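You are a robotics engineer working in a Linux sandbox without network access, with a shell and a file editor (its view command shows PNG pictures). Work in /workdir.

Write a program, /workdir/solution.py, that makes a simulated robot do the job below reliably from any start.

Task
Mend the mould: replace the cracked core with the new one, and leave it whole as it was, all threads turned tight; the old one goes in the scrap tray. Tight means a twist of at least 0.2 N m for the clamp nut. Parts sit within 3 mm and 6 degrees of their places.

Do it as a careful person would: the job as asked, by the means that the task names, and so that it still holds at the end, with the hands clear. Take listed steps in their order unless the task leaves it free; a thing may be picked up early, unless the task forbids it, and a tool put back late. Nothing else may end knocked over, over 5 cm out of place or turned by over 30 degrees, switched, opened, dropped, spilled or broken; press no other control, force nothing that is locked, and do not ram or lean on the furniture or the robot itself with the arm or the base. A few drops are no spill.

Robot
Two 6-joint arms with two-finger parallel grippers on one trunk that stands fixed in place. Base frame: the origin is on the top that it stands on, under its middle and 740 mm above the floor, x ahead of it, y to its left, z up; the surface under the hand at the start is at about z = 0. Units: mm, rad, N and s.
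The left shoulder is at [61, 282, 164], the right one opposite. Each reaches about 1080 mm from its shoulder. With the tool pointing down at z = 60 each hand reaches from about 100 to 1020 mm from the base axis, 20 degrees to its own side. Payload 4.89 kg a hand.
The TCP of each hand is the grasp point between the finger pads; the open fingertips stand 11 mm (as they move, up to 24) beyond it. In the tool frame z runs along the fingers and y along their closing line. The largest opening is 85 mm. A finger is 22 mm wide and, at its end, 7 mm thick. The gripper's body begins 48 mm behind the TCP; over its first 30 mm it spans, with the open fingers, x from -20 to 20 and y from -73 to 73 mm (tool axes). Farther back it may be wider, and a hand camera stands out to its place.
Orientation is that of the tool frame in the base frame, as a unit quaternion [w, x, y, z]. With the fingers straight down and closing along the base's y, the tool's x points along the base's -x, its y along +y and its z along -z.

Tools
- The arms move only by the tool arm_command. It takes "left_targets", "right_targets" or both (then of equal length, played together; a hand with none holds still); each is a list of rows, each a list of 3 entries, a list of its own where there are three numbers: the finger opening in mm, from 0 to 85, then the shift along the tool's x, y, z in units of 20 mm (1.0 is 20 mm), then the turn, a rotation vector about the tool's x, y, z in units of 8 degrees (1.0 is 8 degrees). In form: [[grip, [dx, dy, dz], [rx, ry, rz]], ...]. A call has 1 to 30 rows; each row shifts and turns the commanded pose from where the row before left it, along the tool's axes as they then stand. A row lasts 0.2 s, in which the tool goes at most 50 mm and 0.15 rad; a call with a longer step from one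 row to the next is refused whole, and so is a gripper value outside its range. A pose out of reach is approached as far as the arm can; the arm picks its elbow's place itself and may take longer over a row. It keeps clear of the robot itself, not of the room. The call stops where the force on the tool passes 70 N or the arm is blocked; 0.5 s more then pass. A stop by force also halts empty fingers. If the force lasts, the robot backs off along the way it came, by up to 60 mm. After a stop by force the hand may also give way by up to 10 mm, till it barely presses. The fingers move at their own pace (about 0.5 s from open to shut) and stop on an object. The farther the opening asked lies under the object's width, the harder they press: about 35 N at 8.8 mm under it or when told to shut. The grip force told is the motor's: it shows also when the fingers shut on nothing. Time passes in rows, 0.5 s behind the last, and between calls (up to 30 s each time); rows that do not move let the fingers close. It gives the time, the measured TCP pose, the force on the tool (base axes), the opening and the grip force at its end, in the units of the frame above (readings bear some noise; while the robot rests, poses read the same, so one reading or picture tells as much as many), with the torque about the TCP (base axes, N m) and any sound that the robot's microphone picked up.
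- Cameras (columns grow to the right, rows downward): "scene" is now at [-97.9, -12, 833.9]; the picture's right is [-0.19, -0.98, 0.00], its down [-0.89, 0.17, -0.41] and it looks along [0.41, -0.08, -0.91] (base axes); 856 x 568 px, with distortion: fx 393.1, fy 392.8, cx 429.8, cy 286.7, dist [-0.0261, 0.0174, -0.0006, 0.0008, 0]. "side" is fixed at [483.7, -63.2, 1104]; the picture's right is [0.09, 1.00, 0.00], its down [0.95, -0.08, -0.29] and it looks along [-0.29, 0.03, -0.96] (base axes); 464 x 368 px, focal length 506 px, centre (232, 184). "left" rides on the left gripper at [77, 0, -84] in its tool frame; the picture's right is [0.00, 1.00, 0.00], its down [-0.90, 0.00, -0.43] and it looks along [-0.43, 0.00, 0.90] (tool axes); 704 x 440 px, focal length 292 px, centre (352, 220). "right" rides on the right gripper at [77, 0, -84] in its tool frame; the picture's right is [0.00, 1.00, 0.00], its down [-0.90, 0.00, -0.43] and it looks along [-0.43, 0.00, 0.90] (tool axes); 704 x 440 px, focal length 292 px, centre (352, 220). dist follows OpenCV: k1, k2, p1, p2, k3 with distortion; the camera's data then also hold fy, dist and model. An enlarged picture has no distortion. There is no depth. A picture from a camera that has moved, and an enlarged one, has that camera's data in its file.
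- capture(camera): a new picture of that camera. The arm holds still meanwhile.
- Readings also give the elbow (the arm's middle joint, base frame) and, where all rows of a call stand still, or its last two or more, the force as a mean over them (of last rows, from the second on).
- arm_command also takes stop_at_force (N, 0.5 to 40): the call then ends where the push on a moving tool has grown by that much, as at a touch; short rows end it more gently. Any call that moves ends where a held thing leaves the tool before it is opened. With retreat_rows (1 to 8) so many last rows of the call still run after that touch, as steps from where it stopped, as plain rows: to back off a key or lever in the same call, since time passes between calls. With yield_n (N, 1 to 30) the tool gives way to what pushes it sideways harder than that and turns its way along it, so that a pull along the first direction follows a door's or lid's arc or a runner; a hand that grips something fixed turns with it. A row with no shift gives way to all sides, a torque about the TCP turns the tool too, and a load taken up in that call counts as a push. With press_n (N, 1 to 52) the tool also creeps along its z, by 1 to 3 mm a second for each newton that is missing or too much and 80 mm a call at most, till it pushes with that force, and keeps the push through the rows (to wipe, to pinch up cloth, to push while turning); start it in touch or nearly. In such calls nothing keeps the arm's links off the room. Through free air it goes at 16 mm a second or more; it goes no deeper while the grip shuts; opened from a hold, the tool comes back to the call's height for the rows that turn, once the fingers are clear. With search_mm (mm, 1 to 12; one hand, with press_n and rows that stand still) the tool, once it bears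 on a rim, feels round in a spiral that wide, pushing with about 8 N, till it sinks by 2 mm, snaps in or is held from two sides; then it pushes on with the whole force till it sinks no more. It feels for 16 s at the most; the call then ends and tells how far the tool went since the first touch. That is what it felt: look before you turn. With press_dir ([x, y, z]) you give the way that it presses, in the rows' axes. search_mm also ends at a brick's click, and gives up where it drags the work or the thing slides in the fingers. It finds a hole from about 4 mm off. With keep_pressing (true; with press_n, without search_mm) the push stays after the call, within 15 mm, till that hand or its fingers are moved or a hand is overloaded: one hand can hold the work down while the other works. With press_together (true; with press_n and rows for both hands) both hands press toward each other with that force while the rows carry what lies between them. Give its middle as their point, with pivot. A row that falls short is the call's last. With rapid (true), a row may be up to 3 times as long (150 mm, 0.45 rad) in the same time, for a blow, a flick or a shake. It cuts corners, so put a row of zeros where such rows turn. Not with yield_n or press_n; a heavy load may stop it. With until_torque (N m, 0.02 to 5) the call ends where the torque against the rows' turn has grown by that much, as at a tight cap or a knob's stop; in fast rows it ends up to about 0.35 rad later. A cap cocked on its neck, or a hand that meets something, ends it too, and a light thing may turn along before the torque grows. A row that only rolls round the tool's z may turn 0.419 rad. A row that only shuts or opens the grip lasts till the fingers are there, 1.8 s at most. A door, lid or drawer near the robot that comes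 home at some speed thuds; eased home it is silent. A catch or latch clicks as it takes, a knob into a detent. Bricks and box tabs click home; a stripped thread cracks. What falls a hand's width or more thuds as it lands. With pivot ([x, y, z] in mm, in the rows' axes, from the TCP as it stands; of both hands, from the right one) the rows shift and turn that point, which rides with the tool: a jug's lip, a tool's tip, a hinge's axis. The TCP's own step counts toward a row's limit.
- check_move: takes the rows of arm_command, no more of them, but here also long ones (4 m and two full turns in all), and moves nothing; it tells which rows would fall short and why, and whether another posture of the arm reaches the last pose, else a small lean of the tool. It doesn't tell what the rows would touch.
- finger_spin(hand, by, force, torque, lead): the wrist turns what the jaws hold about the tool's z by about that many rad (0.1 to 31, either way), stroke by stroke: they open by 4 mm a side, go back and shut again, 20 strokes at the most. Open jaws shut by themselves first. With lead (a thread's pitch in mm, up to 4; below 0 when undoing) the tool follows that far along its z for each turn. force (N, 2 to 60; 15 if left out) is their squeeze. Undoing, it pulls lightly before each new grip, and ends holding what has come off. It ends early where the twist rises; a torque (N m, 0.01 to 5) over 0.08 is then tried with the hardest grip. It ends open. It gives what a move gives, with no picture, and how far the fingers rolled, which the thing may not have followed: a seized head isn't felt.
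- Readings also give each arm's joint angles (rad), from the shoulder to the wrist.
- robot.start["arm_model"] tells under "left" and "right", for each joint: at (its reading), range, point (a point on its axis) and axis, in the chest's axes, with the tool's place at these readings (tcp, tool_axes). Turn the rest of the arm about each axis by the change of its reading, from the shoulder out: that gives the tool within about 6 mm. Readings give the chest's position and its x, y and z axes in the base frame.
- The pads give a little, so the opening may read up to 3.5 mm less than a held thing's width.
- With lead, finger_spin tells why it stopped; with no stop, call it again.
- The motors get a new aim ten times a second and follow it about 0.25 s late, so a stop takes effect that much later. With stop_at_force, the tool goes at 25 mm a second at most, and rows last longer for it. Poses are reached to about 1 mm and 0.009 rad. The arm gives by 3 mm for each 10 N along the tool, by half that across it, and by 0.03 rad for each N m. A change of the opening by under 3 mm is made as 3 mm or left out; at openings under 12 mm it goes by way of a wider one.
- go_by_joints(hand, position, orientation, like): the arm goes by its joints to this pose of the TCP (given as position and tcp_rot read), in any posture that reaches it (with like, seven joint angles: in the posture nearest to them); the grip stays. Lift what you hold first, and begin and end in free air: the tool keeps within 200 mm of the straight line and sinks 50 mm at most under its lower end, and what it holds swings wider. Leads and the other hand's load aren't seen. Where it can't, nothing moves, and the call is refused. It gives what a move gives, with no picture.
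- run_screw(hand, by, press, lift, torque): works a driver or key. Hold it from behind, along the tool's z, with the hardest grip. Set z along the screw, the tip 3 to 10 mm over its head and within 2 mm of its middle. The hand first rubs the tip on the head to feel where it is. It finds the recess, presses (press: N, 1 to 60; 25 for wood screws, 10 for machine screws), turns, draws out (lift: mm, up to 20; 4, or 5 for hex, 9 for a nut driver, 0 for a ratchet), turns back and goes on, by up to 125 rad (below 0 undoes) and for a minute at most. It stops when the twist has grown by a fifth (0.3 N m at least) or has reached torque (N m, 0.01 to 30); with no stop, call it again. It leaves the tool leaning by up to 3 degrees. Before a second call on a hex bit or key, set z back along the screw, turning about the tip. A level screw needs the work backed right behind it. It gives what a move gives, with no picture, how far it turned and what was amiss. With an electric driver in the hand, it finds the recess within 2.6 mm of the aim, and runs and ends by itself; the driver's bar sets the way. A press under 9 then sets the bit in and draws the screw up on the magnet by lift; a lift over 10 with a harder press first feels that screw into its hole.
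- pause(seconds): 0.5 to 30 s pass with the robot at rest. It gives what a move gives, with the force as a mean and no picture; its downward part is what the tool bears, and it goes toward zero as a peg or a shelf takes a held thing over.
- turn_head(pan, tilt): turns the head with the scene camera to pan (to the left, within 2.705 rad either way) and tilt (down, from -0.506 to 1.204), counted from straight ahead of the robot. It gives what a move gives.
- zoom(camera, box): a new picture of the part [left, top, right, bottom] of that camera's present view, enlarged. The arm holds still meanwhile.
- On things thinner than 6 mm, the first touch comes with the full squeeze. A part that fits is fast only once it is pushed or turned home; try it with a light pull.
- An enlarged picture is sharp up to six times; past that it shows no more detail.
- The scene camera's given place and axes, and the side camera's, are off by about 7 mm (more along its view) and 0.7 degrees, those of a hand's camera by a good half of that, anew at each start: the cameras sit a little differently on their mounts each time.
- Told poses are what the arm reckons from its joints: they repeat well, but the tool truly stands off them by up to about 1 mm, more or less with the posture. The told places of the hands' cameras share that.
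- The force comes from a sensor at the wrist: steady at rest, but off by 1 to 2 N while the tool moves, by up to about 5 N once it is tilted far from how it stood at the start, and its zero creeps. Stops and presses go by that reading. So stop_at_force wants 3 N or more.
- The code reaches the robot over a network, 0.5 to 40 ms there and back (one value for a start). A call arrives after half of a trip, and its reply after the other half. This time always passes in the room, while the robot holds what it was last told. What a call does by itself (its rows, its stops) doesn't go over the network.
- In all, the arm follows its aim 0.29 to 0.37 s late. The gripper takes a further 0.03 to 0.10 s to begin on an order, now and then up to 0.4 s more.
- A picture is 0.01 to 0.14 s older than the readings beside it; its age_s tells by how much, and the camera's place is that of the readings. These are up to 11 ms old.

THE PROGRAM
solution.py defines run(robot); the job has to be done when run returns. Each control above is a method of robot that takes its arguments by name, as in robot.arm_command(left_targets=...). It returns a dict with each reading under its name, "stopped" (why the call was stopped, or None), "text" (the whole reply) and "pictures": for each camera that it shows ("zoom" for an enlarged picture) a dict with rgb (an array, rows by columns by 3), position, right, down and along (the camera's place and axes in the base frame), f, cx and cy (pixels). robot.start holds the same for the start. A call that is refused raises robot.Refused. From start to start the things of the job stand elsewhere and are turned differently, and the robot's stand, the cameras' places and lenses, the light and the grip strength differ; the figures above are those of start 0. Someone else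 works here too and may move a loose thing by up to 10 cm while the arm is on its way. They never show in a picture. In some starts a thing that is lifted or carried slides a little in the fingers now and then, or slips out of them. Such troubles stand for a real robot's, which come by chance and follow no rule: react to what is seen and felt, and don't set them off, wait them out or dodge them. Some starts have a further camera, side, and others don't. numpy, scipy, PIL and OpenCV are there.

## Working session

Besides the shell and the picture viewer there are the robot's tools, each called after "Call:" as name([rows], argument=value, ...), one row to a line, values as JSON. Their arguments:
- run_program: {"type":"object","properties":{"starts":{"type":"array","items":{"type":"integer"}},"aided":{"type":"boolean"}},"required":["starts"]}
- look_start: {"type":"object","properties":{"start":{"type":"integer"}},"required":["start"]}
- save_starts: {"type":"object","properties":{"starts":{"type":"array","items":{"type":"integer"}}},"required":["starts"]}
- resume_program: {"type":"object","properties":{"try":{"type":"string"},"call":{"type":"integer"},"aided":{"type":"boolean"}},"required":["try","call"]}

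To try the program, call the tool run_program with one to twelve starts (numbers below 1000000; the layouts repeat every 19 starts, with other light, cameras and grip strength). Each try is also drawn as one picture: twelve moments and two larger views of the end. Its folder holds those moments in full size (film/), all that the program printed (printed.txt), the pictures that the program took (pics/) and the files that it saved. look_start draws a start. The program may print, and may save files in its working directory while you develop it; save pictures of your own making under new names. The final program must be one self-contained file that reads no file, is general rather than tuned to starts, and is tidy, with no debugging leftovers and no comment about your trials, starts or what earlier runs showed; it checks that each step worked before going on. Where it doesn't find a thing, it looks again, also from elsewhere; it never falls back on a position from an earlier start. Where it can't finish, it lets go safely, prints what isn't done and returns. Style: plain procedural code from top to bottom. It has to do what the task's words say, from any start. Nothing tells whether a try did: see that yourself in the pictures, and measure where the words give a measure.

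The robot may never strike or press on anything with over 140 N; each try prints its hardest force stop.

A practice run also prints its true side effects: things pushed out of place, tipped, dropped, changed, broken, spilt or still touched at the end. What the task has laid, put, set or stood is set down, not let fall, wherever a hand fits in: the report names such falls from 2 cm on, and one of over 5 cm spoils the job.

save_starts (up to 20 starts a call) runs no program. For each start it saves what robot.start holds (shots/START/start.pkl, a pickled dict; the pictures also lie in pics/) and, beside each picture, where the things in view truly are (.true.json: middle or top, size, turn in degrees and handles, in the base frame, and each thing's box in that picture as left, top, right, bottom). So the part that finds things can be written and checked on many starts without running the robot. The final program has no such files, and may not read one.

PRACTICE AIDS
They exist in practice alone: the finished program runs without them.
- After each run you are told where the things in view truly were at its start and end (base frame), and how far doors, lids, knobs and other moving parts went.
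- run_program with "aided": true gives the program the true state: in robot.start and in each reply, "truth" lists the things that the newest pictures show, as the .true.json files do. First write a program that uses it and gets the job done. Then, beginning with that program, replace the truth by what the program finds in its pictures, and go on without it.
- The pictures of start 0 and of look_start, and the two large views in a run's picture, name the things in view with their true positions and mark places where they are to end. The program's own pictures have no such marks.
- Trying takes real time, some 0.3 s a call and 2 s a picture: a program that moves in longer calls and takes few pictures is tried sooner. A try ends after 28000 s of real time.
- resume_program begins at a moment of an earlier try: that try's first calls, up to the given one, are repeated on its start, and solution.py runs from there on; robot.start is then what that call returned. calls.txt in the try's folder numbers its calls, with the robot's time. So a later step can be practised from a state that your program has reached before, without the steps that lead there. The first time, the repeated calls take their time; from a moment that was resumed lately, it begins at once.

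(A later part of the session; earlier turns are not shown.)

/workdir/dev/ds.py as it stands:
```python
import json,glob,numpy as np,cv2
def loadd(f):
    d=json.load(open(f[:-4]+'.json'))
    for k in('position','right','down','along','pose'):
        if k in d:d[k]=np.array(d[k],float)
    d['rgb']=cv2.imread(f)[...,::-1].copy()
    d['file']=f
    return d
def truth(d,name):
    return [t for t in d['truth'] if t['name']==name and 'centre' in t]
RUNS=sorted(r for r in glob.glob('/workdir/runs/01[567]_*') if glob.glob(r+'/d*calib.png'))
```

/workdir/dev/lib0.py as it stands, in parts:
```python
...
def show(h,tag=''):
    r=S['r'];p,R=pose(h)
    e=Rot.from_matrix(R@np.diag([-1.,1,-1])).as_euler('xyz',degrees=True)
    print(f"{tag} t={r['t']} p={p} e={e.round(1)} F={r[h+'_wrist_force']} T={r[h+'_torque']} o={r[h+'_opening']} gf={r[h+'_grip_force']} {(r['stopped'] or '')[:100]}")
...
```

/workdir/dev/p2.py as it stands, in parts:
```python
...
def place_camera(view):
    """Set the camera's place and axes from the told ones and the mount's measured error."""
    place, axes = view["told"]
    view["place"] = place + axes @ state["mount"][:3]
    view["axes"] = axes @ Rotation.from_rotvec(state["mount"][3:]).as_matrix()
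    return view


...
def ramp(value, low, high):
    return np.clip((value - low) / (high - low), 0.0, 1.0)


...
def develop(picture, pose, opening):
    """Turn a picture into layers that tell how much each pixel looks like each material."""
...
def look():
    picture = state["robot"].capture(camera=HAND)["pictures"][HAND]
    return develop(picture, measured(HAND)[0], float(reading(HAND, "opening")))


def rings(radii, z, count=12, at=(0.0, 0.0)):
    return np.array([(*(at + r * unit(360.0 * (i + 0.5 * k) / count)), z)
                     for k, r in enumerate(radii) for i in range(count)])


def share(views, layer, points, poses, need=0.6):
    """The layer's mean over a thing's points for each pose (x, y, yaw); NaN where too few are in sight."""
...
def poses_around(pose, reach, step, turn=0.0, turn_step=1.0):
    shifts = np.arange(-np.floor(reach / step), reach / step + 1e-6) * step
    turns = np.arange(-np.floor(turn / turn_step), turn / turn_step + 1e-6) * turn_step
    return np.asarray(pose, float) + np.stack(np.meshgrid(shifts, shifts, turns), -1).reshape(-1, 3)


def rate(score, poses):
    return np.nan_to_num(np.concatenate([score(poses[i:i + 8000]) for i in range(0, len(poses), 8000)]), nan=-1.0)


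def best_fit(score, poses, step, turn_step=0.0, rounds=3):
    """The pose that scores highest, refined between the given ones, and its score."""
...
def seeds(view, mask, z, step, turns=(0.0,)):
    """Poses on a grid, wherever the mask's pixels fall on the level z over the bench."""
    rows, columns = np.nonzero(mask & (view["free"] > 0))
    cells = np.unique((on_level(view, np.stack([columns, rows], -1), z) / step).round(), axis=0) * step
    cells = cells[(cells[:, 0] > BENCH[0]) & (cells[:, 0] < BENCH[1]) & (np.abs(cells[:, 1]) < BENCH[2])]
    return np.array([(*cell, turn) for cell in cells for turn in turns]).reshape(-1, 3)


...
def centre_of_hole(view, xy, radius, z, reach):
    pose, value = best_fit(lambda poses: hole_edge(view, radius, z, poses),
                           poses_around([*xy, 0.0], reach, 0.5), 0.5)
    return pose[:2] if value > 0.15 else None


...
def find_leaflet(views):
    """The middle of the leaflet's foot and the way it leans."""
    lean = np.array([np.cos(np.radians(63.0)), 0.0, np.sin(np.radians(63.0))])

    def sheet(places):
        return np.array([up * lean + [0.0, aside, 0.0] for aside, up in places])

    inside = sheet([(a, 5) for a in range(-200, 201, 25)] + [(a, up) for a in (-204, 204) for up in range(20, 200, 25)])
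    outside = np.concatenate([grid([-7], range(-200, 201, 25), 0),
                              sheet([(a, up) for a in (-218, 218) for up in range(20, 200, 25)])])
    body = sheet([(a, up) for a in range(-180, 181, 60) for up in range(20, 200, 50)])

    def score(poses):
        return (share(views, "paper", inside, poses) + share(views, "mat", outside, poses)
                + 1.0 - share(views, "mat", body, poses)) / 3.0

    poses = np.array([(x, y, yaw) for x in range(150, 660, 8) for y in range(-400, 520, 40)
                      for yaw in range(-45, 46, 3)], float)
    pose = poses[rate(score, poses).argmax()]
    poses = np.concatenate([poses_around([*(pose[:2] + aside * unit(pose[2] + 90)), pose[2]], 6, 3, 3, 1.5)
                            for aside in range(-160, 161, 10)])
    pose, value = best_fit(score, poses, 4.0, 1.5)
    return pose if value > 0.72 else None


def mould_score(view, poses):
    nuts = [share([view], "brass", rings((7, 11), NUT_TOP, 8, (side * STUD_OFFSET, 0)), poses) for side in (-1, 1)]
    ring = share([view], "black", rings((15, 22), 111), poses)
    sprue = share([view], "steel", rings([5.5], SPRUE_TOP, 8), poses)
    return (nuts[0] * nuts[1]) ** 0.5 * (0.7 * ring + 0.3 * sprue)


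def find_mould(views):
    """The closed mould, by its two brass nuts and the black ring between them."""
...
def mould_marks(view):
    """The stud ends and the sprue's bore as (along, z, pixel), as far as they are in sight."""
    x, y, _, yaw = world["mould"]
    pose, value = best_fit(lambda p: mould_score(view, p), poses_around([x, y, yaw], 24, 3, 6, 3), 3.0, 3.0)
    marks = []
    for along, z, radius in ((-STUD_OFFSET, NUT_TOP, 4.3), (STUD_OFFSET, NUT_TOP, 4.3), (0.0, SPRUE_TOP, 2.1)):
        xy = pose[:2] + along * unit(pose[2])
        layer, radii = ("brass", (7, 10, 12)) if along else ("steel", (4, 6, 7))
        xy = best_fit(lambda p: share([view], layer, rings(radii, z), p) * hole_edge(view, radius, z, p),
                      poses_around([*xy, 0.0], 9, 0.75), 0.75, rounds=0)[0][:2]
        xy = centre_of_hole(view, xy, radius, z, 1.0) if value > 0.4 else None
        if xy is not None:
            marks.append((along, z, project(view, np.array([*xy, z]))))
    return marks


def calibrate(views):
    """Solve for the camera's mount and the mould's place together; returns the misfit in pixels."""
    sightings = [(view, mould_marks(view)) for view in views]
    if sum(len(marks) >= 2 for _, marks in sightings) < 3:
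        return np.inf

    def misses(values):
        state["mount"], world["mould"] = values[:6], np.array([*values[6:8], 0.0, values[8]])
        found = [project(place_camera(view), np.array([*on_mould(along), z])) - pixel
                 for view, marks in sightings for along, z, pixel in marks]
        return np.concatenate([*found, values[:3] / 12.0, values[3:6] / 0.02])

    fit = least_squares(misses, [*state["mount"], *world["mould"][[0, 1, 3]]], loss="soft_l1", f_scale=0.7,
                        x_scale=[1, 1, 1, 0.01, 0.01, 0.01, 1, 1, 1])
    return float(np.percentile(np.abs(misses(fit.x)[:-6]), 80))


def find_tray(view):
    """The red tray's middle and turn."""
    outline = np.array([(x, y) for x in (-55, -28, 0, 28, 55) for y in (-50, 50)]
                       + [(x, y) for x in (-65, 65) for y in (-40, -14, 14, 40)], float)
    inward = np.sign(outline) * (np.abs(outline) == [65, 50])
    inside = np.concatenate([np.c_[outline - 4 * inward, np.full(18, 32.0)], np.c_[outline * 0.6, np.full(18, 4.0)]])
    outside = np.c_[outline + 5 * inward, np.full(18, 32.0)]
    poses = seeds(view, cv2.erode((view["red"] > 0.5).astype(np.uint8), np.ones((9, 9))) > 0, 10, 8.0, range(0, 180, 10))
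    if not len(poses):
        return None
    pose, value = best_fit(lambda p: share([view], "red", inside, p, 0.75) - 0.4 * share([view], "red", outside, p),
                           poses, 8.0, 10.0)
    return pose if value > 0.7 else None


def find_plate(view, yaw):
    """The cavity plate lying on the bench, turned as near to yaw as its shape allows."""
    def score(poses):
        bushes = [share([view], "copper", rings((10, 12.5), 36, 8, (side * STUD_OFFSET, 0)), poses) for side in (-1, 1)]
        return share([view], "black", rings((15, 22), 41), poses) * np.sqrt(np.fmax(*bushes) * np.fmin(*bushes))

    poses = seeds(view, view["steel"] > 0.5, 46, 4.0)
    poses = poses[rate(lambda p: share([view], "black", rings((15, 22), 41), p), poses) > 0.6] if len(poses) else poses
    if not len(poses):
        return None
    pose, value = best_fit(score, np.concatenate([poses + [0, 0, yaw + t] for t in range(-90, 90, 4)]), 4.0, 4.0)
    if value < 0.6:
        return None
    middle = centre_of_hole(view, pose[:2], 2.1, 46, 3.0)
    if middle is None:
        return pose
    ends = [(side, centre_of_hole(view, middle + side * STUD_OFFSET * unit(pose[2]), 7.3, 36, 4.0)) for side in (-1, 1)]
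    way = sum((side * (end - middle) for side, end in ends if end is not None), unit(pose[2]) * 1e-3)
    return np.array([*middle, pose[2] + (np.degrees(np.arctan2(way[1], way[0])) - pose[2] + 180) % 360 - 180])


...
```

```bash
cd /workdir/dev; cat > p1.py <<'E'
"""Replace the cracked core of a clamped mould with the new one, using the right hand and its camera."""
import re

import cv2
import numpy as np
from scipy.optimize import least_squares
from scipy.spatial.transform import Rotation

HAND = "right"
ARM_BASE = {"right": np.array([60.0, -420.0]), "left": np.array([60.0, 420.0])}
WRIST_OFFSET = 127.0
WRIST_LENGTH = 242.0
ROLL_RANGE = 166.0
PARKED_HEADING = -40.0
CAMERA_PLACE = np.array([77.0, 0.0, -84.0])
PAD_DEPTH = 16.5

BENCH = (-130.0, 700.0, 620.0)
MAT_COLOUR = (-0.31, 0.16)
SURVEY_HEIGHT = 340.0
SURVEY = ((200, -200, 0), (200, 110, 0), (350, 110, 0), (350, 110, 180), (300, -180, 180), (200, -230, -90),
          (230, -60, 90), (230, 260, 0), (380, -300, 0), (260, 260, 180))

# The mould's measures, in mm from its middle and from the bench.
STUD_OFFSET = 68.0
POCKET_OFFSET = 26.0
POCKET_FLOOR = 60.0
PLATE_SEAT = 70.0
NUT_SEAT = 106.0
NUT_TOP = 121.0
SPRUE_TOP = 116.0
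PITCH = 1.25
TWIST = 0.36

# For each kind of thing: half its footprint, its height, and how it is seen and held.
# "hang" is the height of the TCP over its foot, "width" its width between the fingers.
KINDS = {
    "nut": dict(box=(14, 14), height=15.0, hang=26.4, width=27, opening=44, colour="brass", radius=14.0, bore=4.3),
    "core": dict(box=(15, 15), height=26.0, hang=36.5, width=24, opening=46, colour="steel", radius=12.0, bore=3.1),
    "scrap": dict(box=(15, 15), height=26.0, hang=36.5, width=24, opening=46, colour="rust", radius=12.0, bore=3.1),
    "plate": dict(box=(85, 28), height=46.0, hang=23.0, width=56, opening=80),
    "tray": dict(box=(65, 50), height=32.0)}
THINGS = {"first nut": "nut", "second nut": "nut", "new core": "core", "cracked core": "scrap",
          "cavity plate": "plate", "scrap tray": "tray"}

state = {}
world = {}


class Failed(Exception):
    """A step of the job could not be done."""


class Dropped(Exception):
    """What the hand carried has left the fingers."""


# ---------------------------------------------------------------- motion

def orient(yaw, tilt=0.0):
    return Rotation.from_euler("ZY", [yaw, 180.0 + tilt], degrees=True).as_matrix()


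def unit(angle):
    return np.array([np.cos(np.radians(angle)), np.sin(np.radians(angle))])


def tip_reach(opening):
    return float(np.interp(opening, [0, 10, 28, 40, 56, 70, 85], [25.1, 25.0, 23.9, 22.7, 20.1, 16.5, 11.0]))


def heading(xy, hand=HAND):
    """Direction of the arm's plane, which is also the middle of the wrist's roll range."""
    d = np.asarray(xy[:2], float) - ARM_BASE[hand]
    lean = np.degrees(np.arcsin(min(1.0, WRIST_OFFSET / np.hypot(*d))))
    return np.degrees(np.arctan2(d[1], d[0])) + (lean if hand == "left" else -lean)


def reading(name, hand=HAND):
    return np.array(state["reply"][hand + "_" + name], float)


def measured(hand=HAND):
    """The hand's pose as [x, y, z, yaw, tilt] and as a rotation matrix."""
    w, x, y, z = reading("tcp_rot", hand)
    rot = Rotation.from_quat([x, y, z, w]).as_matrix()
    joints = np.degrees(reading("joint angles", hand))
    rough = (joints[0] - joints[6]) * (1 if hand == "right" else -1)
    yaw = np.degrees(np.arctan2(-rot[0, 1], rot[1, 1]))
    yaw += 360.0 * round((rough - yaw) / 360.0)
    tilt = np.degrees(np.arctan2(rot[2, 0], -rot[2, 2]))
    return np.array([*reading("position", hand), yaw, tilt]), rot


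def resync(hand=HAND):
    state["aim"][hand], state["rot"][hand] = measured(hand)


def aim(hand=HAND):
    return state["aim"][hand].copy()


def line(start, goal, step, turn=8.0):
    """Poses from start to goal, one for each row, easing in and out."""
    need = max(np.linalg.norm(goal[:3] - start[:3]) / step, np.linalg.norm(goal[3:] - start[3:]) / turn, 1e-6)
    count = max(1, int(np.ceil(need)))
    if count < 3:
        weights = np.ones(count)
    else:
        weights = np.concatenate([[0.3, 0.7], np.ones(count - 2), [0.7, 0.3]])
    return [start + (goal - start) * part for part in np.cumsum(weights) / weights.sum()]


def rows_for(poses, hand=HAND):
    place, rot, rows = aim(hand)[:3], state["rot"][hand], []
    for pose in poses:
        after = orient(pose[3], pose[4])
        turn = Rotation.from_matrix(rot.T @ after).as_rotvec(degrees=True)
        rows.append([float(state["grip"][hand]), (rot.T @ (pose[:3] - place) / 20.0).tolist(), (turn / 8.0).tolist()])
        place, rot = pose[:3], after
    return rows


def play(poses, rest=0, hand=HAND, **options):
    """Run the hand through the poses; returns why it stopped, or an empty text."""
    poses = list(poses) + [poses[-1]] * rest
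    level = orient(*aim(hand)[3:])
    if "search_mm" in options:
        state["rot"][hand] = level
    elif Rotation.from_matrix(level.T @ state["rot"][hand]).magnitude() > 0.002:
        poses.insert(0, aim(hand))
    why = ""
    while poses and not why:
        part, poses, start = poses[:30], poses[30:], aim(hand)
        state["reply"] = state["robot"].arm_command(**{hand + "_targets": rows_for(part, hand)}, **options)
        why = state["reply"]["stopped"] or ""
        now, goal = measured(hand)[0], part[-1].copy()
        if "on the row's line" in why:
            way = goal - start
            goal = start + way * np.clip((now - start)[:3] @ way[:3] / max(way[:3] @ way[:3], 1e-9), -1, 1)
        if "press_n" in options or (why and "on the row's line" not in why):
            resync(hand)
        elif np.linalg.norm(now[:3] - goal[:3]) > 5.0 or np.abs(now[3:] - goal[3:]).max() > 5.0:
            resync(hand)
            why = why or "fell short"
        else:
            state["aim"][hand], state["rot"][hand] = goal, orient(goal[3], goal[4])
        if state["load"] and ("left the tool" in why or not grips(state["load"]["kind"])):
            raise Dropped
    return why


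def move(xy=None, z=None, yaw=None, tilt=None, step=35.0, turn=8.0, rest=0, **options):
    start, goal = aim(), aim()
    for where, value in ((slice(0, 2), xy), (2, z), (3, yaw), (4, tilt)):
        if value is not None:
            goal[where] = value
    return play(line(start, goal, step, turn), rest, **options)


def feel_to(z, force=5.0, step=3.0):
    """Go slowly up or down to z; returns whether something stopped the hand on the way."""
    return bool(move(z=z, step=step, stop_at_force=force))


def line_up(xy):
    """Trim the hand's place until its reading agrees with xy."""
    for _ in range(3):
        if np.linalg.norm(reading("position")[:2] - xy) < 0.4:
            break
        state["aim"][HAND][:3] = reading("position")
        move(xy=xy, rest=1)


def set_grip(opening):
    state["grip"][HAND] = opening
    play([aim()], rest=1)


def grips(kind):
    return abs(reading("opening") - kind["width"]) < 6.0


def reachable(poses):
    """How many of these poses the arm can run through, by its own account."""
    fine, index, last = [], [], aim()
    for number, pose in enumerate(poses):
        count = int(np.ceil(max(np.abs(pose[3:] - last[3:]).max() / 120.0, 1)))
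        fine += [last + (pose - last) * (i + 1) / count for i in range(count)]
        index += [number] * count
        last = pose
    try:
        text = state["robot"].check_move(**{HAND + "_targets": rows_for(fine)})["text"]
    except state["robot"].Refused:
        return 0
    short = re.search(r"short\D*(\d+)", text)
    return index[min(int(short.group(1)), len(index)) - 1] if short else len(poses)


def fold_left_arm():
    """Draw the left arm up over its own base, with its shoulder turned away from the bench's middle."""
    start = aim("left")
    first = heading(start, "left")
    reach = (start[:2] - ARM_BASE["left"]) @ unit(first)
    poses, last = [], start
    for ahead, z, direction in ((reach, start[2] + 70, first), (330.0, 590.0, first), (130.0, 660.0, first),
                                *((130.0, 660.0, a) for a in np.linspace(first, PARKED_HEADING, 9)[1:])):
        xy = ARM_BASE["left"] + ahead * unit(direction) + WRIST_OFFSET * unit(direction - 90.0)
        pose = np.array([*xy, z, start[3] + direction - first, 0.0])
        poses += line(last, pose, 40.0)
        last = pose
    return play(poses, hand="left")


# ---------------------------------------------------------------- clearance

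def on_mould(along, across=0.0):
    """A place on the mould, given along its length and across it."""
    x, y, yaw = world["mould"]
    return np.array([x, y]) + along * unit(yaw) + across * unit(yaw - 90.0)


def obstacles(without=()):
    """Everything known on the bench as upright boxes: x, y, yaw, half length, half width, top."""
    boxes = [(0, 0, 0, 50, 50, 60), (-20, 0, 0, 92, 32, 100), (0, 0, 0, 18, 18, 900),
             (*ARM_BASE["right"], 0, 80, 80, 240), (*ARM_BASE["left"], 37, 72, 72, 240),
             (*(ARM_BASE["left"] + 125 * unit(PARKED_HEADING - 90)), PARKED_HEADING, 66, 85, 900)]
    if world["mould"] is not None and "mould" not in without:
        x, y, yaw = world["mould"]
        boxes += [(x, y, yaw, 111, 49, 18), (*on_mould(0, -8), yaw, 60, 37, 62), (x, y, yaw, 86, 29, 71),
                  (x, y, yaw, 42, 16, 87)]
        boxes += [(*on_mould(side * STUD_OFFSET), yaw, 8, 8, 122) for side in (-1, 1)]
        if world["closed"]:
            boxes += [(x, y, yaw, 86, 29, 97), (x, y, yaw, 84, 27, 122)]
    if world["leaflet"] is not None:
        x, y, yaw = world["leaflet"]
        for back in range(0, 140, 10):
            boxes.append((*(np.array([x, y]) + (back + 200) / 2 * unit(yaw)), yaw, (200 - back) / 2, 217,
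                          min(268, 2 * back + 20)))
    for name, thing in world["things"].items():
        if name not in without:
            kind = KINDS[THINGS[name]]
            boxes.append((*thing["xy"], thing["yaw"], *kind["box"], thing["floor"] + kind["height"]))
    return np.array(boxes, float)


def clearance(points, boxes):
    """Least distance from the points to the boxes."""
    d = points[:, None, :2] - boxes[None, :, :2]
    c, s = np.cos(np.radians(boxes[:, 2])), np.sin(np.radians(boxes[:, 2]))
    u = np.maximum(np.abs(d[..., 0] * c + d[..., 1] * s) - boxes[:, 3], 0)
    v = np.maximum(np.abs(d[..., 1] * c - d[..., 0] * s) - boxes[:, 4], 0)
    w = np.maximum(points[:, None, 2] - boxes[:, 5], 0)
    return float(np.sqrt((u * u + v * v + w * w).min()))


def grid(xs, ys, z):
    return np.array([(x, y, z) for x in xs for y in ys], float)


def hand_shape(opening):
    """Points on the underside of the fingers, the gripper's body and the camera, in the tool frame."""
    tip, half = tip_reach(opening), opening / 2.0
    parts = []
    for z, thick, wide in ((tip, 7, 11), (tip - 14, 9, 11), (tip - 28, 15, 11), (tip - 42, 26, 15)):
        ys = np.linspace(half, half + thick, 2 + thick // 14)
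        parts.append(grid((-wide, 0, wide), np.concatenate([ys, -ys]), z))
    parts.append(grid((-20, 0, 20), np.linspace(-1, 1, 11) * max(66, half + 31), -46))
    parts.append(np.array([(*(45 * unit(a)), -78) for a in range(0, 360, 30)]))
    parts.append(grid((55, 77, 98), (-24, 0, 24), -68))
    return np.concatenate(parts)


def hand_points(pose, shape):
    """The shape's points and those under the wrist's links, in the base frame."""
    rot = orient(pose[3], pose[4])
    wrist = pose[:3] - WRIST_LENGTH * rot[:, 2]
    ahead = unit(heading(wrist))
    aside = np.array([ahead[1], -ahead[0]])
    links = [(*(wrist[:2] + a * ahead + b * aside), wrist[2] - 55)
             for a, b in ((55, 0), (0, -50), (-100, -60), (-45, 127), (-45, 190), (-150, 190))]
    return np.concatenate([pose[:3] + shape @ rot.T, np.array(links)])


def load_shape():
    """Points on the underside of what the hand carries, in the tool frame."""
    load = state["load"]
    if not load:
        return np.zeros((0, 3))
    length, width = load["kind"]["box"]
    under = grid(np.linspace(-length, length, 3 + length // 10), (-width, 0, width), 0.0)
    return load["foot"] + under @ orient(0.0, load["tilt"])


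def route_clearance(poses, boxes):
    shape = np.concatenate([hand_shape(max(float(reading("opening")), state["grip"][HAND])), load_shape()])
    steps = [pose for a, b in zip(poses, poses[1:]) for pose in line(a, b, 18.0, 12.0)]
    return min(clearance(hand_points(pose, shape), boxes) for pose in steps)


def plan_route(goal, then=None):
    """Poses that lead up, across and down to the goal, clear of the things on the bench and of the robot."""
    start, boxes = aim(), obstacles()
    hang = max([25.0, *load_shape()[:, 2]])
    lowest = max(start[2], goal[2])
    if np.linalg.norm(goal[:2] - start[:2]) > 30 or np.abs(goal[3:] - start[3:]).max() > 15:
        lowest = max(lowest, hang + 60)
    hubs = [(start[:2] + goal[:2]) / 2 + (shift, 0) for shift in (70, -70, 140, -140)]
    best = None
    for z in sorted({lowest, max(lowest, hang + 138), max(lowest, hang + 190), max(lowest, hang + 300)}):
        first, last = np.array([*start[:2], z, *start[3:]]), np.array([*goal[:2], z, *goal[3:]])
        ways = [[], [np.array([*last[:3], *first[3:]])], [np.array([*first[:3], *last[3:]])]]
        ways += [[np.array([*hub, z, *first[3:]]), np.array([*hub, z, *last[3:]])] for hub in hubs]
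        for way in ways:
            across = [first, *way, last]
            if any(abs(pose[3] - heading(pose)) > ROLL_RANGE + 5 for pose in across[1:]):
                continue
            room = route_clearance(across, boxes)
            if room > 1 and (best is None or room > best[0] + 1):
                trial = across + [goal] + ([] if then is None else [then])
                count = reachable(trial)
                if count == len(trial):
                    best = (room, across + [goal])
                elif count >= len(across):
                    return None
                if best and best[0] >= 10:
                    return best[1]
    return best[1] if best else None


def travel(goal, then=None):
    """Go to a pose by a clear route, provided that the pose 'then' can be reached from it."""
    route = plan_route(np.array(goal, float), then)
    if route is None:
        return False
    poses, last = [], aim()
    for pose in route:
        if np.abs(pose - last).max() > 1e-6:
            only_roll = np.abs(np.delete(pose - last, 3)).max() < 1e-6 and abs(pose[4]) < 1e-6
            poses += line(last, pose, 35.0, 20.0 if only_roll and not state["load"] else 8.0)
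            last = pose
    return not play(poses or [last], rest=2)


def raised(pose, by):
    return pose + [0, 0, by, 0, 0]


def yaws_at(xy, spacing=15.0, first=0.0):
    """Turns of the hand, evenly spaced from the first, that the wrist can take at this place."""
    yaws = first % spacing + np.arange(-360.0, 361.0, spacing)
    return [yaw for yaw in yaws if abs(yaw - heading(xy)) <= ROLL_RANGE]


def ranked(poses, shape, without=(), watch=None):
    """The poses that leave the hand room, best first; 'watch' is a point that the camera should see."""
    boxes, rated = obstacles(without), []
    for pose in poses:
        rot = orient(pose[3], pose[4])
        room = clearance(hand_points(pose, shape), boxes)
        wrist = pose[:3] - WRIST_LENGTH * rot[:, 2]
        if room < 1.5 or np.linalg.norm(wrist[:2] - ARM_BASE[HAND]) < 262:
            continue
        value = min(room, 12) - abs(pose[3] - aim()[3]) / 120 - (6 + abs(pose[4]) / 4 if pose[4] else 0)
        if watch is not None:
            eye = pose[:3] + [0, 0, 25] + rot @ CAMERA_PLACE
            value += 0.7 * min(clearance(np.linspace(watch, eye, 14), boxes), 8)
        rated.append((value, pose))
    return [pose for _, pose in sorted(rated, key=lambda entry: -entry[0])]


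def approach(poses, above):
    """Go to stand over the first of the poses that can be reached; returns that pose."""
    for pose in poses[:24]:
        if travel(raised(pose, above), then=pose):
            return pose
    return None
E
python3 - <<'E'
s=open('/workdir/dev/p2.py').read()
s=s.replace('return develop(picture, measured(HAND)[0], float(reading(HAND, "opening")))','return develop(picture, measured()[0], float(reading("opening")))')
s=s.replace('x, y, _, yaw = world["mould"]\n    pose, value = best_fit(lambda p: mould_score(view, p), poses_around([x, y, yaw], 24, 3, 6, 3), 3.0, 3.0)','pose, value = best_fit(lambda p: mould_score(view, p), poses_around(world["mould"], 24, 3, 6, 3), 3.0, 3.0)')
s=s.replace('values[:6], np.array([*values[6:8], 0.0, values[8]])','values[:6], values[6:]').replace('*world["mould"][[0, 1, 3]]]','*world["mould"]]')
s=s.replace('''    return pose if value > 0.72 else None''','''    return pose if value > 0.65 else None''')
i=s.index('def find_tray');j=s.index('def find_plate')
s=s[:i]+'''def find_trays(view):
    """The red tray as a list of (pose, score), empty unless it is in full view."""
    outline = np.array([(x, y) for x in (-55, -28, 0, 28, 55) for y in (-50, 50)]
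                       + [(x, y) for x in (-65, 65) for y in (-40, -14, 14, 40)], float)
    inward = np.sign(outline) * (np.abs(outline) == [65, 50])
    inside = np.concatenate([np.c_[outline - 4 * inward, np.full(18, 32.0)], np.c_[outline * 0.7, np.full(18, 4.0)]])
    outside = np.c_[outline + 5 * inward, np.full(18, 32.0)]
    red = cv2.erode((view["red"] > 0.5).astype(np.uint8), np.ones((9, 9))) > 0
    poses = seeds(view, red, 10, 8.0, range(0, 180, 10))
    if not len(poses):
        return []
    pose, value = best_fit(lambda p: share([view], "red", inside, p, 0.6) - 0.4 * share([view], "red", outside, p, 0.5),
                           poses, 8.0, 10.0)
    return [(pose, value)] if value > 0.7 else []


'''+s[j:]
i=s.index('def find_plate')
s=s[:i]+'''def find_plates(view, yaw):
    """The cavity plate on the bench as a list of (pose, score), turned as near to yaw as its shape allows."""
    def ring(poses):
        return share([view], "black", rings((15, 22), 41), poses)

    def score(poses):
        bushes = [share([view], "copper", rings((10, 12.5), 36, 8, (side * STUD_OFFSET, 0)), poses) for side in (-1, 1)]
        return ring(poses) * np.sqrt(np.fmax(*bushes) * np.fmin(*bushes))

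    poses = seeds(view, view["steel"] > 0.5, 46, 4.0)
    poses = poses[rate(ring, poses) > 0.6]
    if not len(poses):
        return []
    pose, value = best_fit(score, np.concatenate([poses + [0, 0, yaw + t] for t in range(-90, 90, 4)]), 4.0, 4.0)
    middle = centre_of_hole(view, pose[:2], 2.1, 46, 4.0)
    if value < 0.6 or middle is None:
        return []
    ends = [(side, centre_of_hole(view, middle + side * STUD_OFFSET * unit(pose[2]), 7.3, 36, 5.0)) for side in (-1, 1)]
    way = sum((side * (end - middle) for side, end in ends if end is not None), unit(pose[2]) * 1e-3)
    return [(np.array([*middle, pose[2] + (np.degrees(np.arctan2(way[1], way[0])) - pose[2] + 180) % 360 - 180]), value)]


def find_round_parts(view, kind, floor=0.0):
    """All nuts or cores that stand upright on the level given, as a list of (pose, score)."""
    top, radius, bore = floor + kind["height"], kind["radius"], kind["bore"]
    face = rings((bore + 2.5, radius - 2.5), top)
    sectors = np.array_split(rings([bore + 2.5], top, 16), 8)

    def score(poses):
        dimmest = np.min([share([view], "light", sector, poses, 1.0) for sector in sectors], 0)
        hole = 1.0 - share([view], "light", rings([bore * 0.4], top, 4), poses) / dimmest
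        edge = 1.0 - share([view], kind["colour"], rings([radius + 5.0], top, 16), poses, 0.4)
        return share([view], kind["colour"], face, poses, 0.9) * ramp(hole, 0.05, 0.35) * ramp(edge, 0.0, 0.6)

    light = view["light"]
    pits = (light < 0.85 * cv2.blur(light, (21, 21))) & (cv2.blur(view[kind["colour"]], (21, 21)) > 0.15)
    poses, found = seeds(view, pits, top, 1.5), []
    values = rate(score, poses)
    while len(poses) and values.max() > 0.5:
        best = poses[values.argmax()]
        xy = centre_of_hole(view, best[:2], bore, top, 1.5)
        if xy is not None:
            found.append((np.array([*xy, 0.0]), float(values.max())))
        values[np.linalg.norm(poses[:, :2] - best[:2], axis=1) < radius] = 0.0
    return found


def spot(name, views):
    """Note where a thing stands on the bench, if one of the views shows it; returns whether one does."""
    kind, known = KINDS[THINGS[name]], world["things"].get(name)
    boxes, sightings = obstacles([name]), []
    for view in views:
        if THINGS[name] == "tray":
            sightings += find_trays(view)
        elif THINGS[name] == "plate":
            sightings += find_plates(view, known["yaw"])
        else:
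            for pose, value in find_round_parts(view, kind):
                sight = np.linspace([*pose[:2], kind["height"]], view["place"], 40)
                around = share([view], "mat", rings([kind["radius"] + 14], kind["height"], 16), pose[None], 0.3)[0]
                if clearance(sight, boxes) > 0 and around > 0.3:
                    sightings.append((pose, value))
    if not sightings:
        return False
    pose = max(sightings, key=lambda s: s[1] - (np.linalg.norm(s[0][:2] - known["xy"]) / 500 if known else 0))[0]
    world["things"][name] = {"xy": pose[:2], "yaw": pose[2], "floor": 0.0}
    return True


def sits_at(view, xy, z, bore):
    """Whether a part's bore is seen where it is when the part is home."""
    hole = centre_of_hole(view, xy, bore, z, 5.0)
    return hole is not None and np.linalg.norm(hole - xy) < 1.6
'''
s=s.replace('''    return np.nan_to_num(np.concatenate([score(poses[i:i + 8000]) for i in range(0, len(poses), 8000)]), nan=-1.0)''','''    values = [score(poses[i:i + 8000]) for i in range(0, len(poses), 8000)]
    return np.nan_to_num(np.concatenate([np.zeros(0), *values]), nan=-1.0)''')
open('/workdir/dev/p2.py','w').write(s)
E
cat > p3.py <<'E'


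# ---------------------------------------------------------------- handling

def survey_view(number):
    x, y, yaw = SURVEY[number]
    if not state["load"]:
        state["grip"][HAND] = 85
    if world["leaflet"] is None:
        move(z=max(aim()[2], SURVEY_HEIGHT))
        move(xy=(x, y), z=SURVEY_HEIGHT, yaw=yaw, rest=2)
    else:
        travel([x, y, SURVEY_HEIGHT, yaw, 0.0])
    return look()


def search(name):
    """Look for a thing from above where it was last known, then from all over the bench."""
    known = world["things"].get(name)
    if not state["load"]:
        state["grip"][HAND] = 85
    if known:
        yaws = sorted(yaws_at(known["xy"], 90.0, aim()[3]), key=lambda yaw: abs(yaw - aim()[3]))
        for yaw in yaws:
            if travel([*known["xy"], 230.0, yaw, 0.0]) and spot(name, [look()]):
                return
    for number in range(len(SURVEY)):
        if spot(name, [survey_view(number)]):
            return
    raise Failed("the %s is not to be found" % name)


def take_hold(name, xy, floor, yaw=0.0):
    """Shut the fingers on a thing that stands at xy; returns whether they hold it."""
    kind = KINDS[THINGS[name]]
    set_grip(0)
    if not grips(kind):
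        set_grip(kind["opening"])
        return False
    pose, rot = measured()
    foot = rot.T @ (np.array([*xy, floor]) - pose[:3]) * [1, 0, 1]
    state["load"] = {"name": name, "kind": kind, "foot": foot, "tilt": round(aim()[4] / 5) * 5.0, "turn": pose[3] - yaw}
    world["things"].pop(name, None)
    return True


def let_go(rise):
    kind, state["load"] = state["load"]["kind"], None
    set_grip(kind["opening"])
    move(z=aim()[2] + rise, step=15.0, rest=2)


def holding_pose(xy, floor, yaw):
    """The hand's pose when what it carries stands upright at xy."""
    load = state["load"]
    return np.array([*(np.array([*xy, floor]) - orient(yaw, load["tilt"]) @ load["foot"]), yaw, load["tilt"]])


def grasps(name):
    """Poses for taking a thing from the bench, best first."""
    thing, kind = world["things"][name], KINDS[THINGS[name]]
    plate = THINGS[name] == "plate"
    poses = []
    for tilt in (0,) if plate else (0, 15, -15, 30, -30):
        pads = np.array([*thing["xy"], thing["floor"] + kind["hang"] - PAD_DEPTH + 11 * abs(np.sin(np.radians(tilt)))])
        for yaw in yaws_at(thing["xy"], 180.0, thing["yaw"]) if plate else yaws_at(thing["xy"]):
            poses.append(np.array([*(pads - PAD_DEPTH * orient(yaw, tilt)[:, 2]), yaw, tilt]))
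    return ranked(poses, hand_shape(kind["opening"]), [name], [*thing["xy"], thing["floor"] + kind["height"]])


def pick_up(name):
    """Take a thing from the bench, going by a fresh look from just above it."""
    kind = KINDS[THINGS[name]]
    above = kind["height"] + 14 + tip_reach(kind["opening"]) - kind["hang"]
    for _ in range(8):
        state["grip"][HAND] = kind["opening"]
        expected = world["things"][name]
        pose = approach(grasps(name), above)
        if pose is None:
            raise Failed("the %s is out of reach" % name)
        if not spot(name, [look()]):
            search(name)
            continue
        thing = world["things"][name]
        shift, turn = thing["xy"] - expected["xy"], thing["yaw"] - expected["yaw"]
        if np.linalg.norm(shift) > 3.5 or abs(turn) > 4:
            continue
        move(xy=pose[:2] + shift, yaw=pose[3] + turn)
        line_up(pose[:2] + shift)
        if not feel_to(pose[2], 6.0, 4.0) and take_hold(name, thing["xy"], thing["floor"], thing["yaw"]):
            return
        move(z=pose[2] + above, step=15.0)
    raise Failed("the %s could not be picked up" % name)


def parking_poses():
    """Poses that set the load down on bare mat near the mould with room all round, best first."""
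    kind = state["load"]["kind"]
    length, width = kind["box"]
    shape, boxes = np.concatenate([hand_shape(kind["opening"]), load_shape()]), obstacles()
    yaws = range(-60, 181, 30) if length > width else (0, 90, 180)
    places = np.array([(x, y, yaw) for x in range(120, 500, 20) for y in range(-340, 340, 20) for yaw in yaws], float)
    outline = grid(np.linspace(-length - 10, length + 10, 7), np.linspace(-width - 10, width + 10, 4), 0.0)
    bare = np.max([rate(lambda p: share([view], "mat", outline, p, 1.0), places) for view in world["views"]], 0)
    rated = []
    for x, y, yaw in places[bare > 0.9]:
        if np.linalg.norm((x, y) - ARM_BASE[HAND]) > 310 and abs(yaw - heading((x, y))) < ROLL_RANGE - 15:
            pose = holding_pose((x, y), 0.0, yaw)
            room = clearance(hand_points(pose, shape), boxes)
            if room > 12:
                away = np.linalg.norm((x, y) - aim()[:2]) + abs(yaw - aim()[3]) / 6
                rated.append((8 * min(room, 40) - away, pose))
    return [pose for _, pose in sorted(rated, key=lambda entry: -entry[0])]


def set_aside():
    """Set the load down on a free part of the bench and see that it stands there."""
    name, load = state["load"]["name"], state["load"]
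    tried = []
    for _ in range(4):
        poses = [pose for pose in parking_poses() if all(np.linalg.norm(pose[:2] - xy) > 70 for xy in tried)]
        pose = approach(poses, 28.0)
        if pose is None:
            break
        if feel_to(pose[2] - 8, 4.0) and aim()[2] < pose[2] + 11:
            xy = (pose[:3] + orient(*pose[3:]) @ load["foot"])[:2]
            world["things"][name] = {"xy": xy, "yaw": pose[3] - load["turn"], "floor": 0.0}
            let_go(load["kind"]["height"] + 20)
            if not spot(name, [look()]):
                search(name)
            return
        tried.append(pose[:2])
        move(z=pose[2] + 60)
    raise Failed("there is no free place for the " + name)


def recover():
    """Find what has slipped from the fingers."""
    load, state["load"] = state["load"], None
    world["things"][load["name"]] = {"xy": aim()[:2], "yaw": aim()[3] - load["turn"], "floor": 0.0}
    move(z=aim()[2] + 40)
    search(load["name"])


def park():
    try:
        set_aside()
    except Dropped:
        recover()


def bring(name, fit):
    """Carry a thing from the bench to its place; 'fit' puts it there and tells whether it did."""
    for _ in range(8):
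        try:
            if not state["load"]:
                pick_up(name)
            if state["load"]["tilt"] == 0 and fit():
                return
            if state["load"]:
                set_aside()
        except Dropped:
            recover()
    raise Failed("the %s could not be put in its place" % name)


def go_over_mould(xy, z, yaws):
    for yaw in yaws:
        if travel([*xy, z, yaw, 0.0]):
            return
    raise Failed("there is no way to the mould")


def lengthwise():
    """The turns of the hand that close the fingers across the mould, nearest first."""
    return sorted(yaws_at(on_mould(0), 180.0, world["mould"][2]), key=lambda yaw: abs(yaw - aim()[3]))


def view_of_mould(xy):
    state["grip"][HAND] = 85
    go_over_mould(xy, 170.0, sorted(yaws_at(xy, 180.0, world["mould"][2] + 90), key=lambda yaw: abs(yaw - aim()[3])))
    return look()


def lower_onto(xy, floor, yaw, slack, force):
    """Lower the load over the pins or the stud at xy; returns whether it came to rest within slack of the floor."""
    pose = holding_pose(xy, floor, yaw)
    go_over_mould(pose[:2], state["load"]["foot"][2] + 136, [yaw])
    move(z=pose[2] + state["load"]["lead"], step=10.0, stop_at_force=force)
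    line_up(pose[:2])
    feel_to(pose[2] - 5, force, 2.5)
    if aim()[2] > pose[2] + 2.5:
        play([aim()] * 3, press_n=force + 4, search_mm=3)
    if aim()[2] < pose[2] + slack:
        return True
    move(z=state["load"]["foot"][2] + 136, step=8.0)
    return False


# ---------------------------------------------------------------- the job

def find_everything():
    views = [survey_view(0)]
    if fold_left_arm() and fold_left_arm():
        raise Failed("the left arm could not be moved out of the way")
    for number in range(1, len(SURVEY)):
        views.append(survey_view(number))
        if number >= 2:
            world["mould"] = find_mould(views)
            world["leaflet"] = find_leaflet([view for view in views if view["axes"][0, 2] > 0.3])
            if world["mould"] is not None and world["leaflet"] is not None:
                break
    if world["mould"] is None:
        raise Failed("the mould is not to be found")
    close = []
    for z in (175.0, 195.0):
        for yaw in sorted(yaws_at(on_mould(0), 90.0, world["mould"][2]), key=lambda yaw: (z - 185) * -yaw):
            if travel([*on_mould(0), z, yaw, 0.0]):
                close.append(look())
        if calibrate(close) < 1.0:
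            break
    else:
        raise Failed("the mould could not be measured")
    world["views"] = [place_camera(view) for view in views + close]
    if world["leaflet"] is not None:
        again = find_leaflet([view for view in views if view["axes"][0, 2] > 0.3])
        world["leaflet"] = world["leaflet"] if again is None else again
    for name in ("scrap tray", "new core"):
        if not spot(name, world["views"]):
            search(name)


def take_nut_off(name, side):
    xy, nut = on_mould(side * STUD_OFFSET), KINDS["nut"]
    first, last = heading(xy) - ROLL_RANGE, heading(xy) + ROLL_RANGE
    state["grip"][HAND] = nut["opening"]
    go_over_mould(xy, 158.0, [first])
    line_up(xy)
    z = NUT_SEAT + nut["hang"]
    if feel_to(z, 6.0, 4.0):
        raise Failed("the fingers do not get round the " + name)
    for stroke in range(12):
        set_grip(0)
        if not grips(nut):
            raise Failed("the fingers do not find the " + name)
        if stroke == 0:
            move(yaw=first + 24, turn=4.0)
        z = min(z + PITCH * (last - first) / 360, NUT_SEAT + nut["hang"] + 7.5)
        move(z=z, yaw=last, turn=23.0)
        if stroke >= 5 and not feel_to(z + 5, 4.0, 1.5) and take_hold(name, xy, aim()[2] - nut["hang"]):
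            return
        set_grip(38)
        move(xy=xy, z=z, yaw=first, turn=23.0)
    raise Failed("the %s does not come off" % name)


def lift_off(z):
    """Draw what the hand holds straight up from its pins."""
    if feel_to(z, 30.0, 5.0):
        raise Failed("the %s sticks" % state["load"]["name"])


def remove_nut(name, side):
    take_nut_off(name, side)
    try:
        lift_off(162.0)
        set_aside()
    except Dropped:
        recover()


def remove_plate():
    plate = KINDS["plate"]
    state["grip"][HAND] = plate["opening"]
    go_over_mould(on_mould(0), 155.0, lengthwise())
    line_up(on_mould(0))
    if feel_to(PLATE_SEAT + plate["hang"], 6.0, 5.0) or not take_hold("cavity plate", on_mould(0), PLATE_SEAT,
                                                                      world["mould"][2]):
        raise Failed("the cavity plate could not be gripped")
    try:
        lift_off(160.0)
        world["closed"] = False
        set_aside()
    except Dropped:
        world["closed"] = False
        recover()


def cracked_pocket():
    """The place of the core that is rust brown instead of bright."""
    for _ in range(3):
        view = view_of_mould(on_mould(0))
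        places = np.array([(*on_mould(side * POCKET_OFFSET), 0.0) for side in (-1, 1)])
        rust = share([view], "rust", rings((6, 9), POCKET_FLOOR + 26), places)
        if abs(rust[0] - rust[1]) > 0.4:
            return places[rust.argmax(), :2]
        move(yaw=aim()[3] + (180 if aim()[3] < heading(on_mould(0)) else -180) * 0.6, turn=20.0)
    raise Failed("neither core looks cracked")


def put_in_tray():
    """Stand the load on the tray's floor; returns whether it is there."""
    load = state["load"]
    for _ in range(5):
        tray = world["things"]["scrap tray"]
        poses = []
        for along, across in ((0, 0), (25, 0), (-25, 0), (25, 12), (-25, 12), (25, -12), (-25, -12)):
            xy = tray["xy"] + along * unit(tray["yaw"]) + across * unit(tray["yaw"] + 90)
            for tilt in (0, 15, -15, 30, -30):
                for yaw in yaws_at(xy, 30.0, tray["yaw"]):
                    foot = np.array([*xy, 4.0 + 15 * abs(np.sin(np.radians(tilt)))])
                    pose = np.array([*(foot - orient(yaw, tilt) @ load["foot"]), yaw, tilt])
                    low = hand_points(pose, hand_shape(load["kind"]["opening"]))
                    low = low[low[:, 2] < 37, :2] - tray["xy"]
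                    if (np.abs(low @ np.array([unit(tray["yaw"]), unit(tray["yaw"] + 90)]).T) < (54, 39)).all():
                        poses.append(pose)
        pose = approach(ranked(poses, hand_shape(load["kind"]["opening"]), ["scrap tray"]), 60.0)
        if pose is None:
            raise Failed("the scrap tray is out of reach")
        if not spot("scrap tray", [look()]):
            search("scrap tray")
        elif np.linalg.norm(world["things"]["scrap tray"]["xy"] - tray["xy"]) < 9:
            move(z=pose[2] + 40, step=15.0)
            if feel_to(pose[2] - 10, 4.0) and aim()[2] < pose[2] + 12:
                xy = (pose[:3] + orient(*pose[3:]) @ load["foot"])[:2]
                let_go(70.0)
                view = look()
                if share([view], "red", rings([24], 4.0), np.array([[*xy, 0.0]]))[0] > 0.3:
                    return True
                world["things"][load["name"]] = {"xy": xy, "yaw": 0.0, "floor": 0.0}
                search("scrap tray")
                search(load["name"])
                return False
            move(z=pose[2] + 60)
    return False


def scrap_core(xy):
    core = KINDS["scrap"]
    state["grip"][HAND] = 42
    go_over_mould(xy, 150.0, lengthwise())
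    line_up(xy)
    if feel_to(POCKET_FLOOR + core["hang"], 6.0, 5.0) or not take_hold("cracked core", xy, POCKET_FLOOR):
        raise Failed("the cracked core could not be gripped")
    try:
        lift_off(130.0)
    except Dropped:
        recover()
    bring("cracked core", put_in_tray)


def fit_core(xy):
    state["load"]["lead"] = 38.0
    if not lower_onto(xy, POCKET_FLOOR, lengthwise()[0], 9.0, 8.0):
        return False
    let_go(60.0)
    if not sits_at(view_of_mould(xy), xy, POCKET_FLOOR + 26, 3.1):
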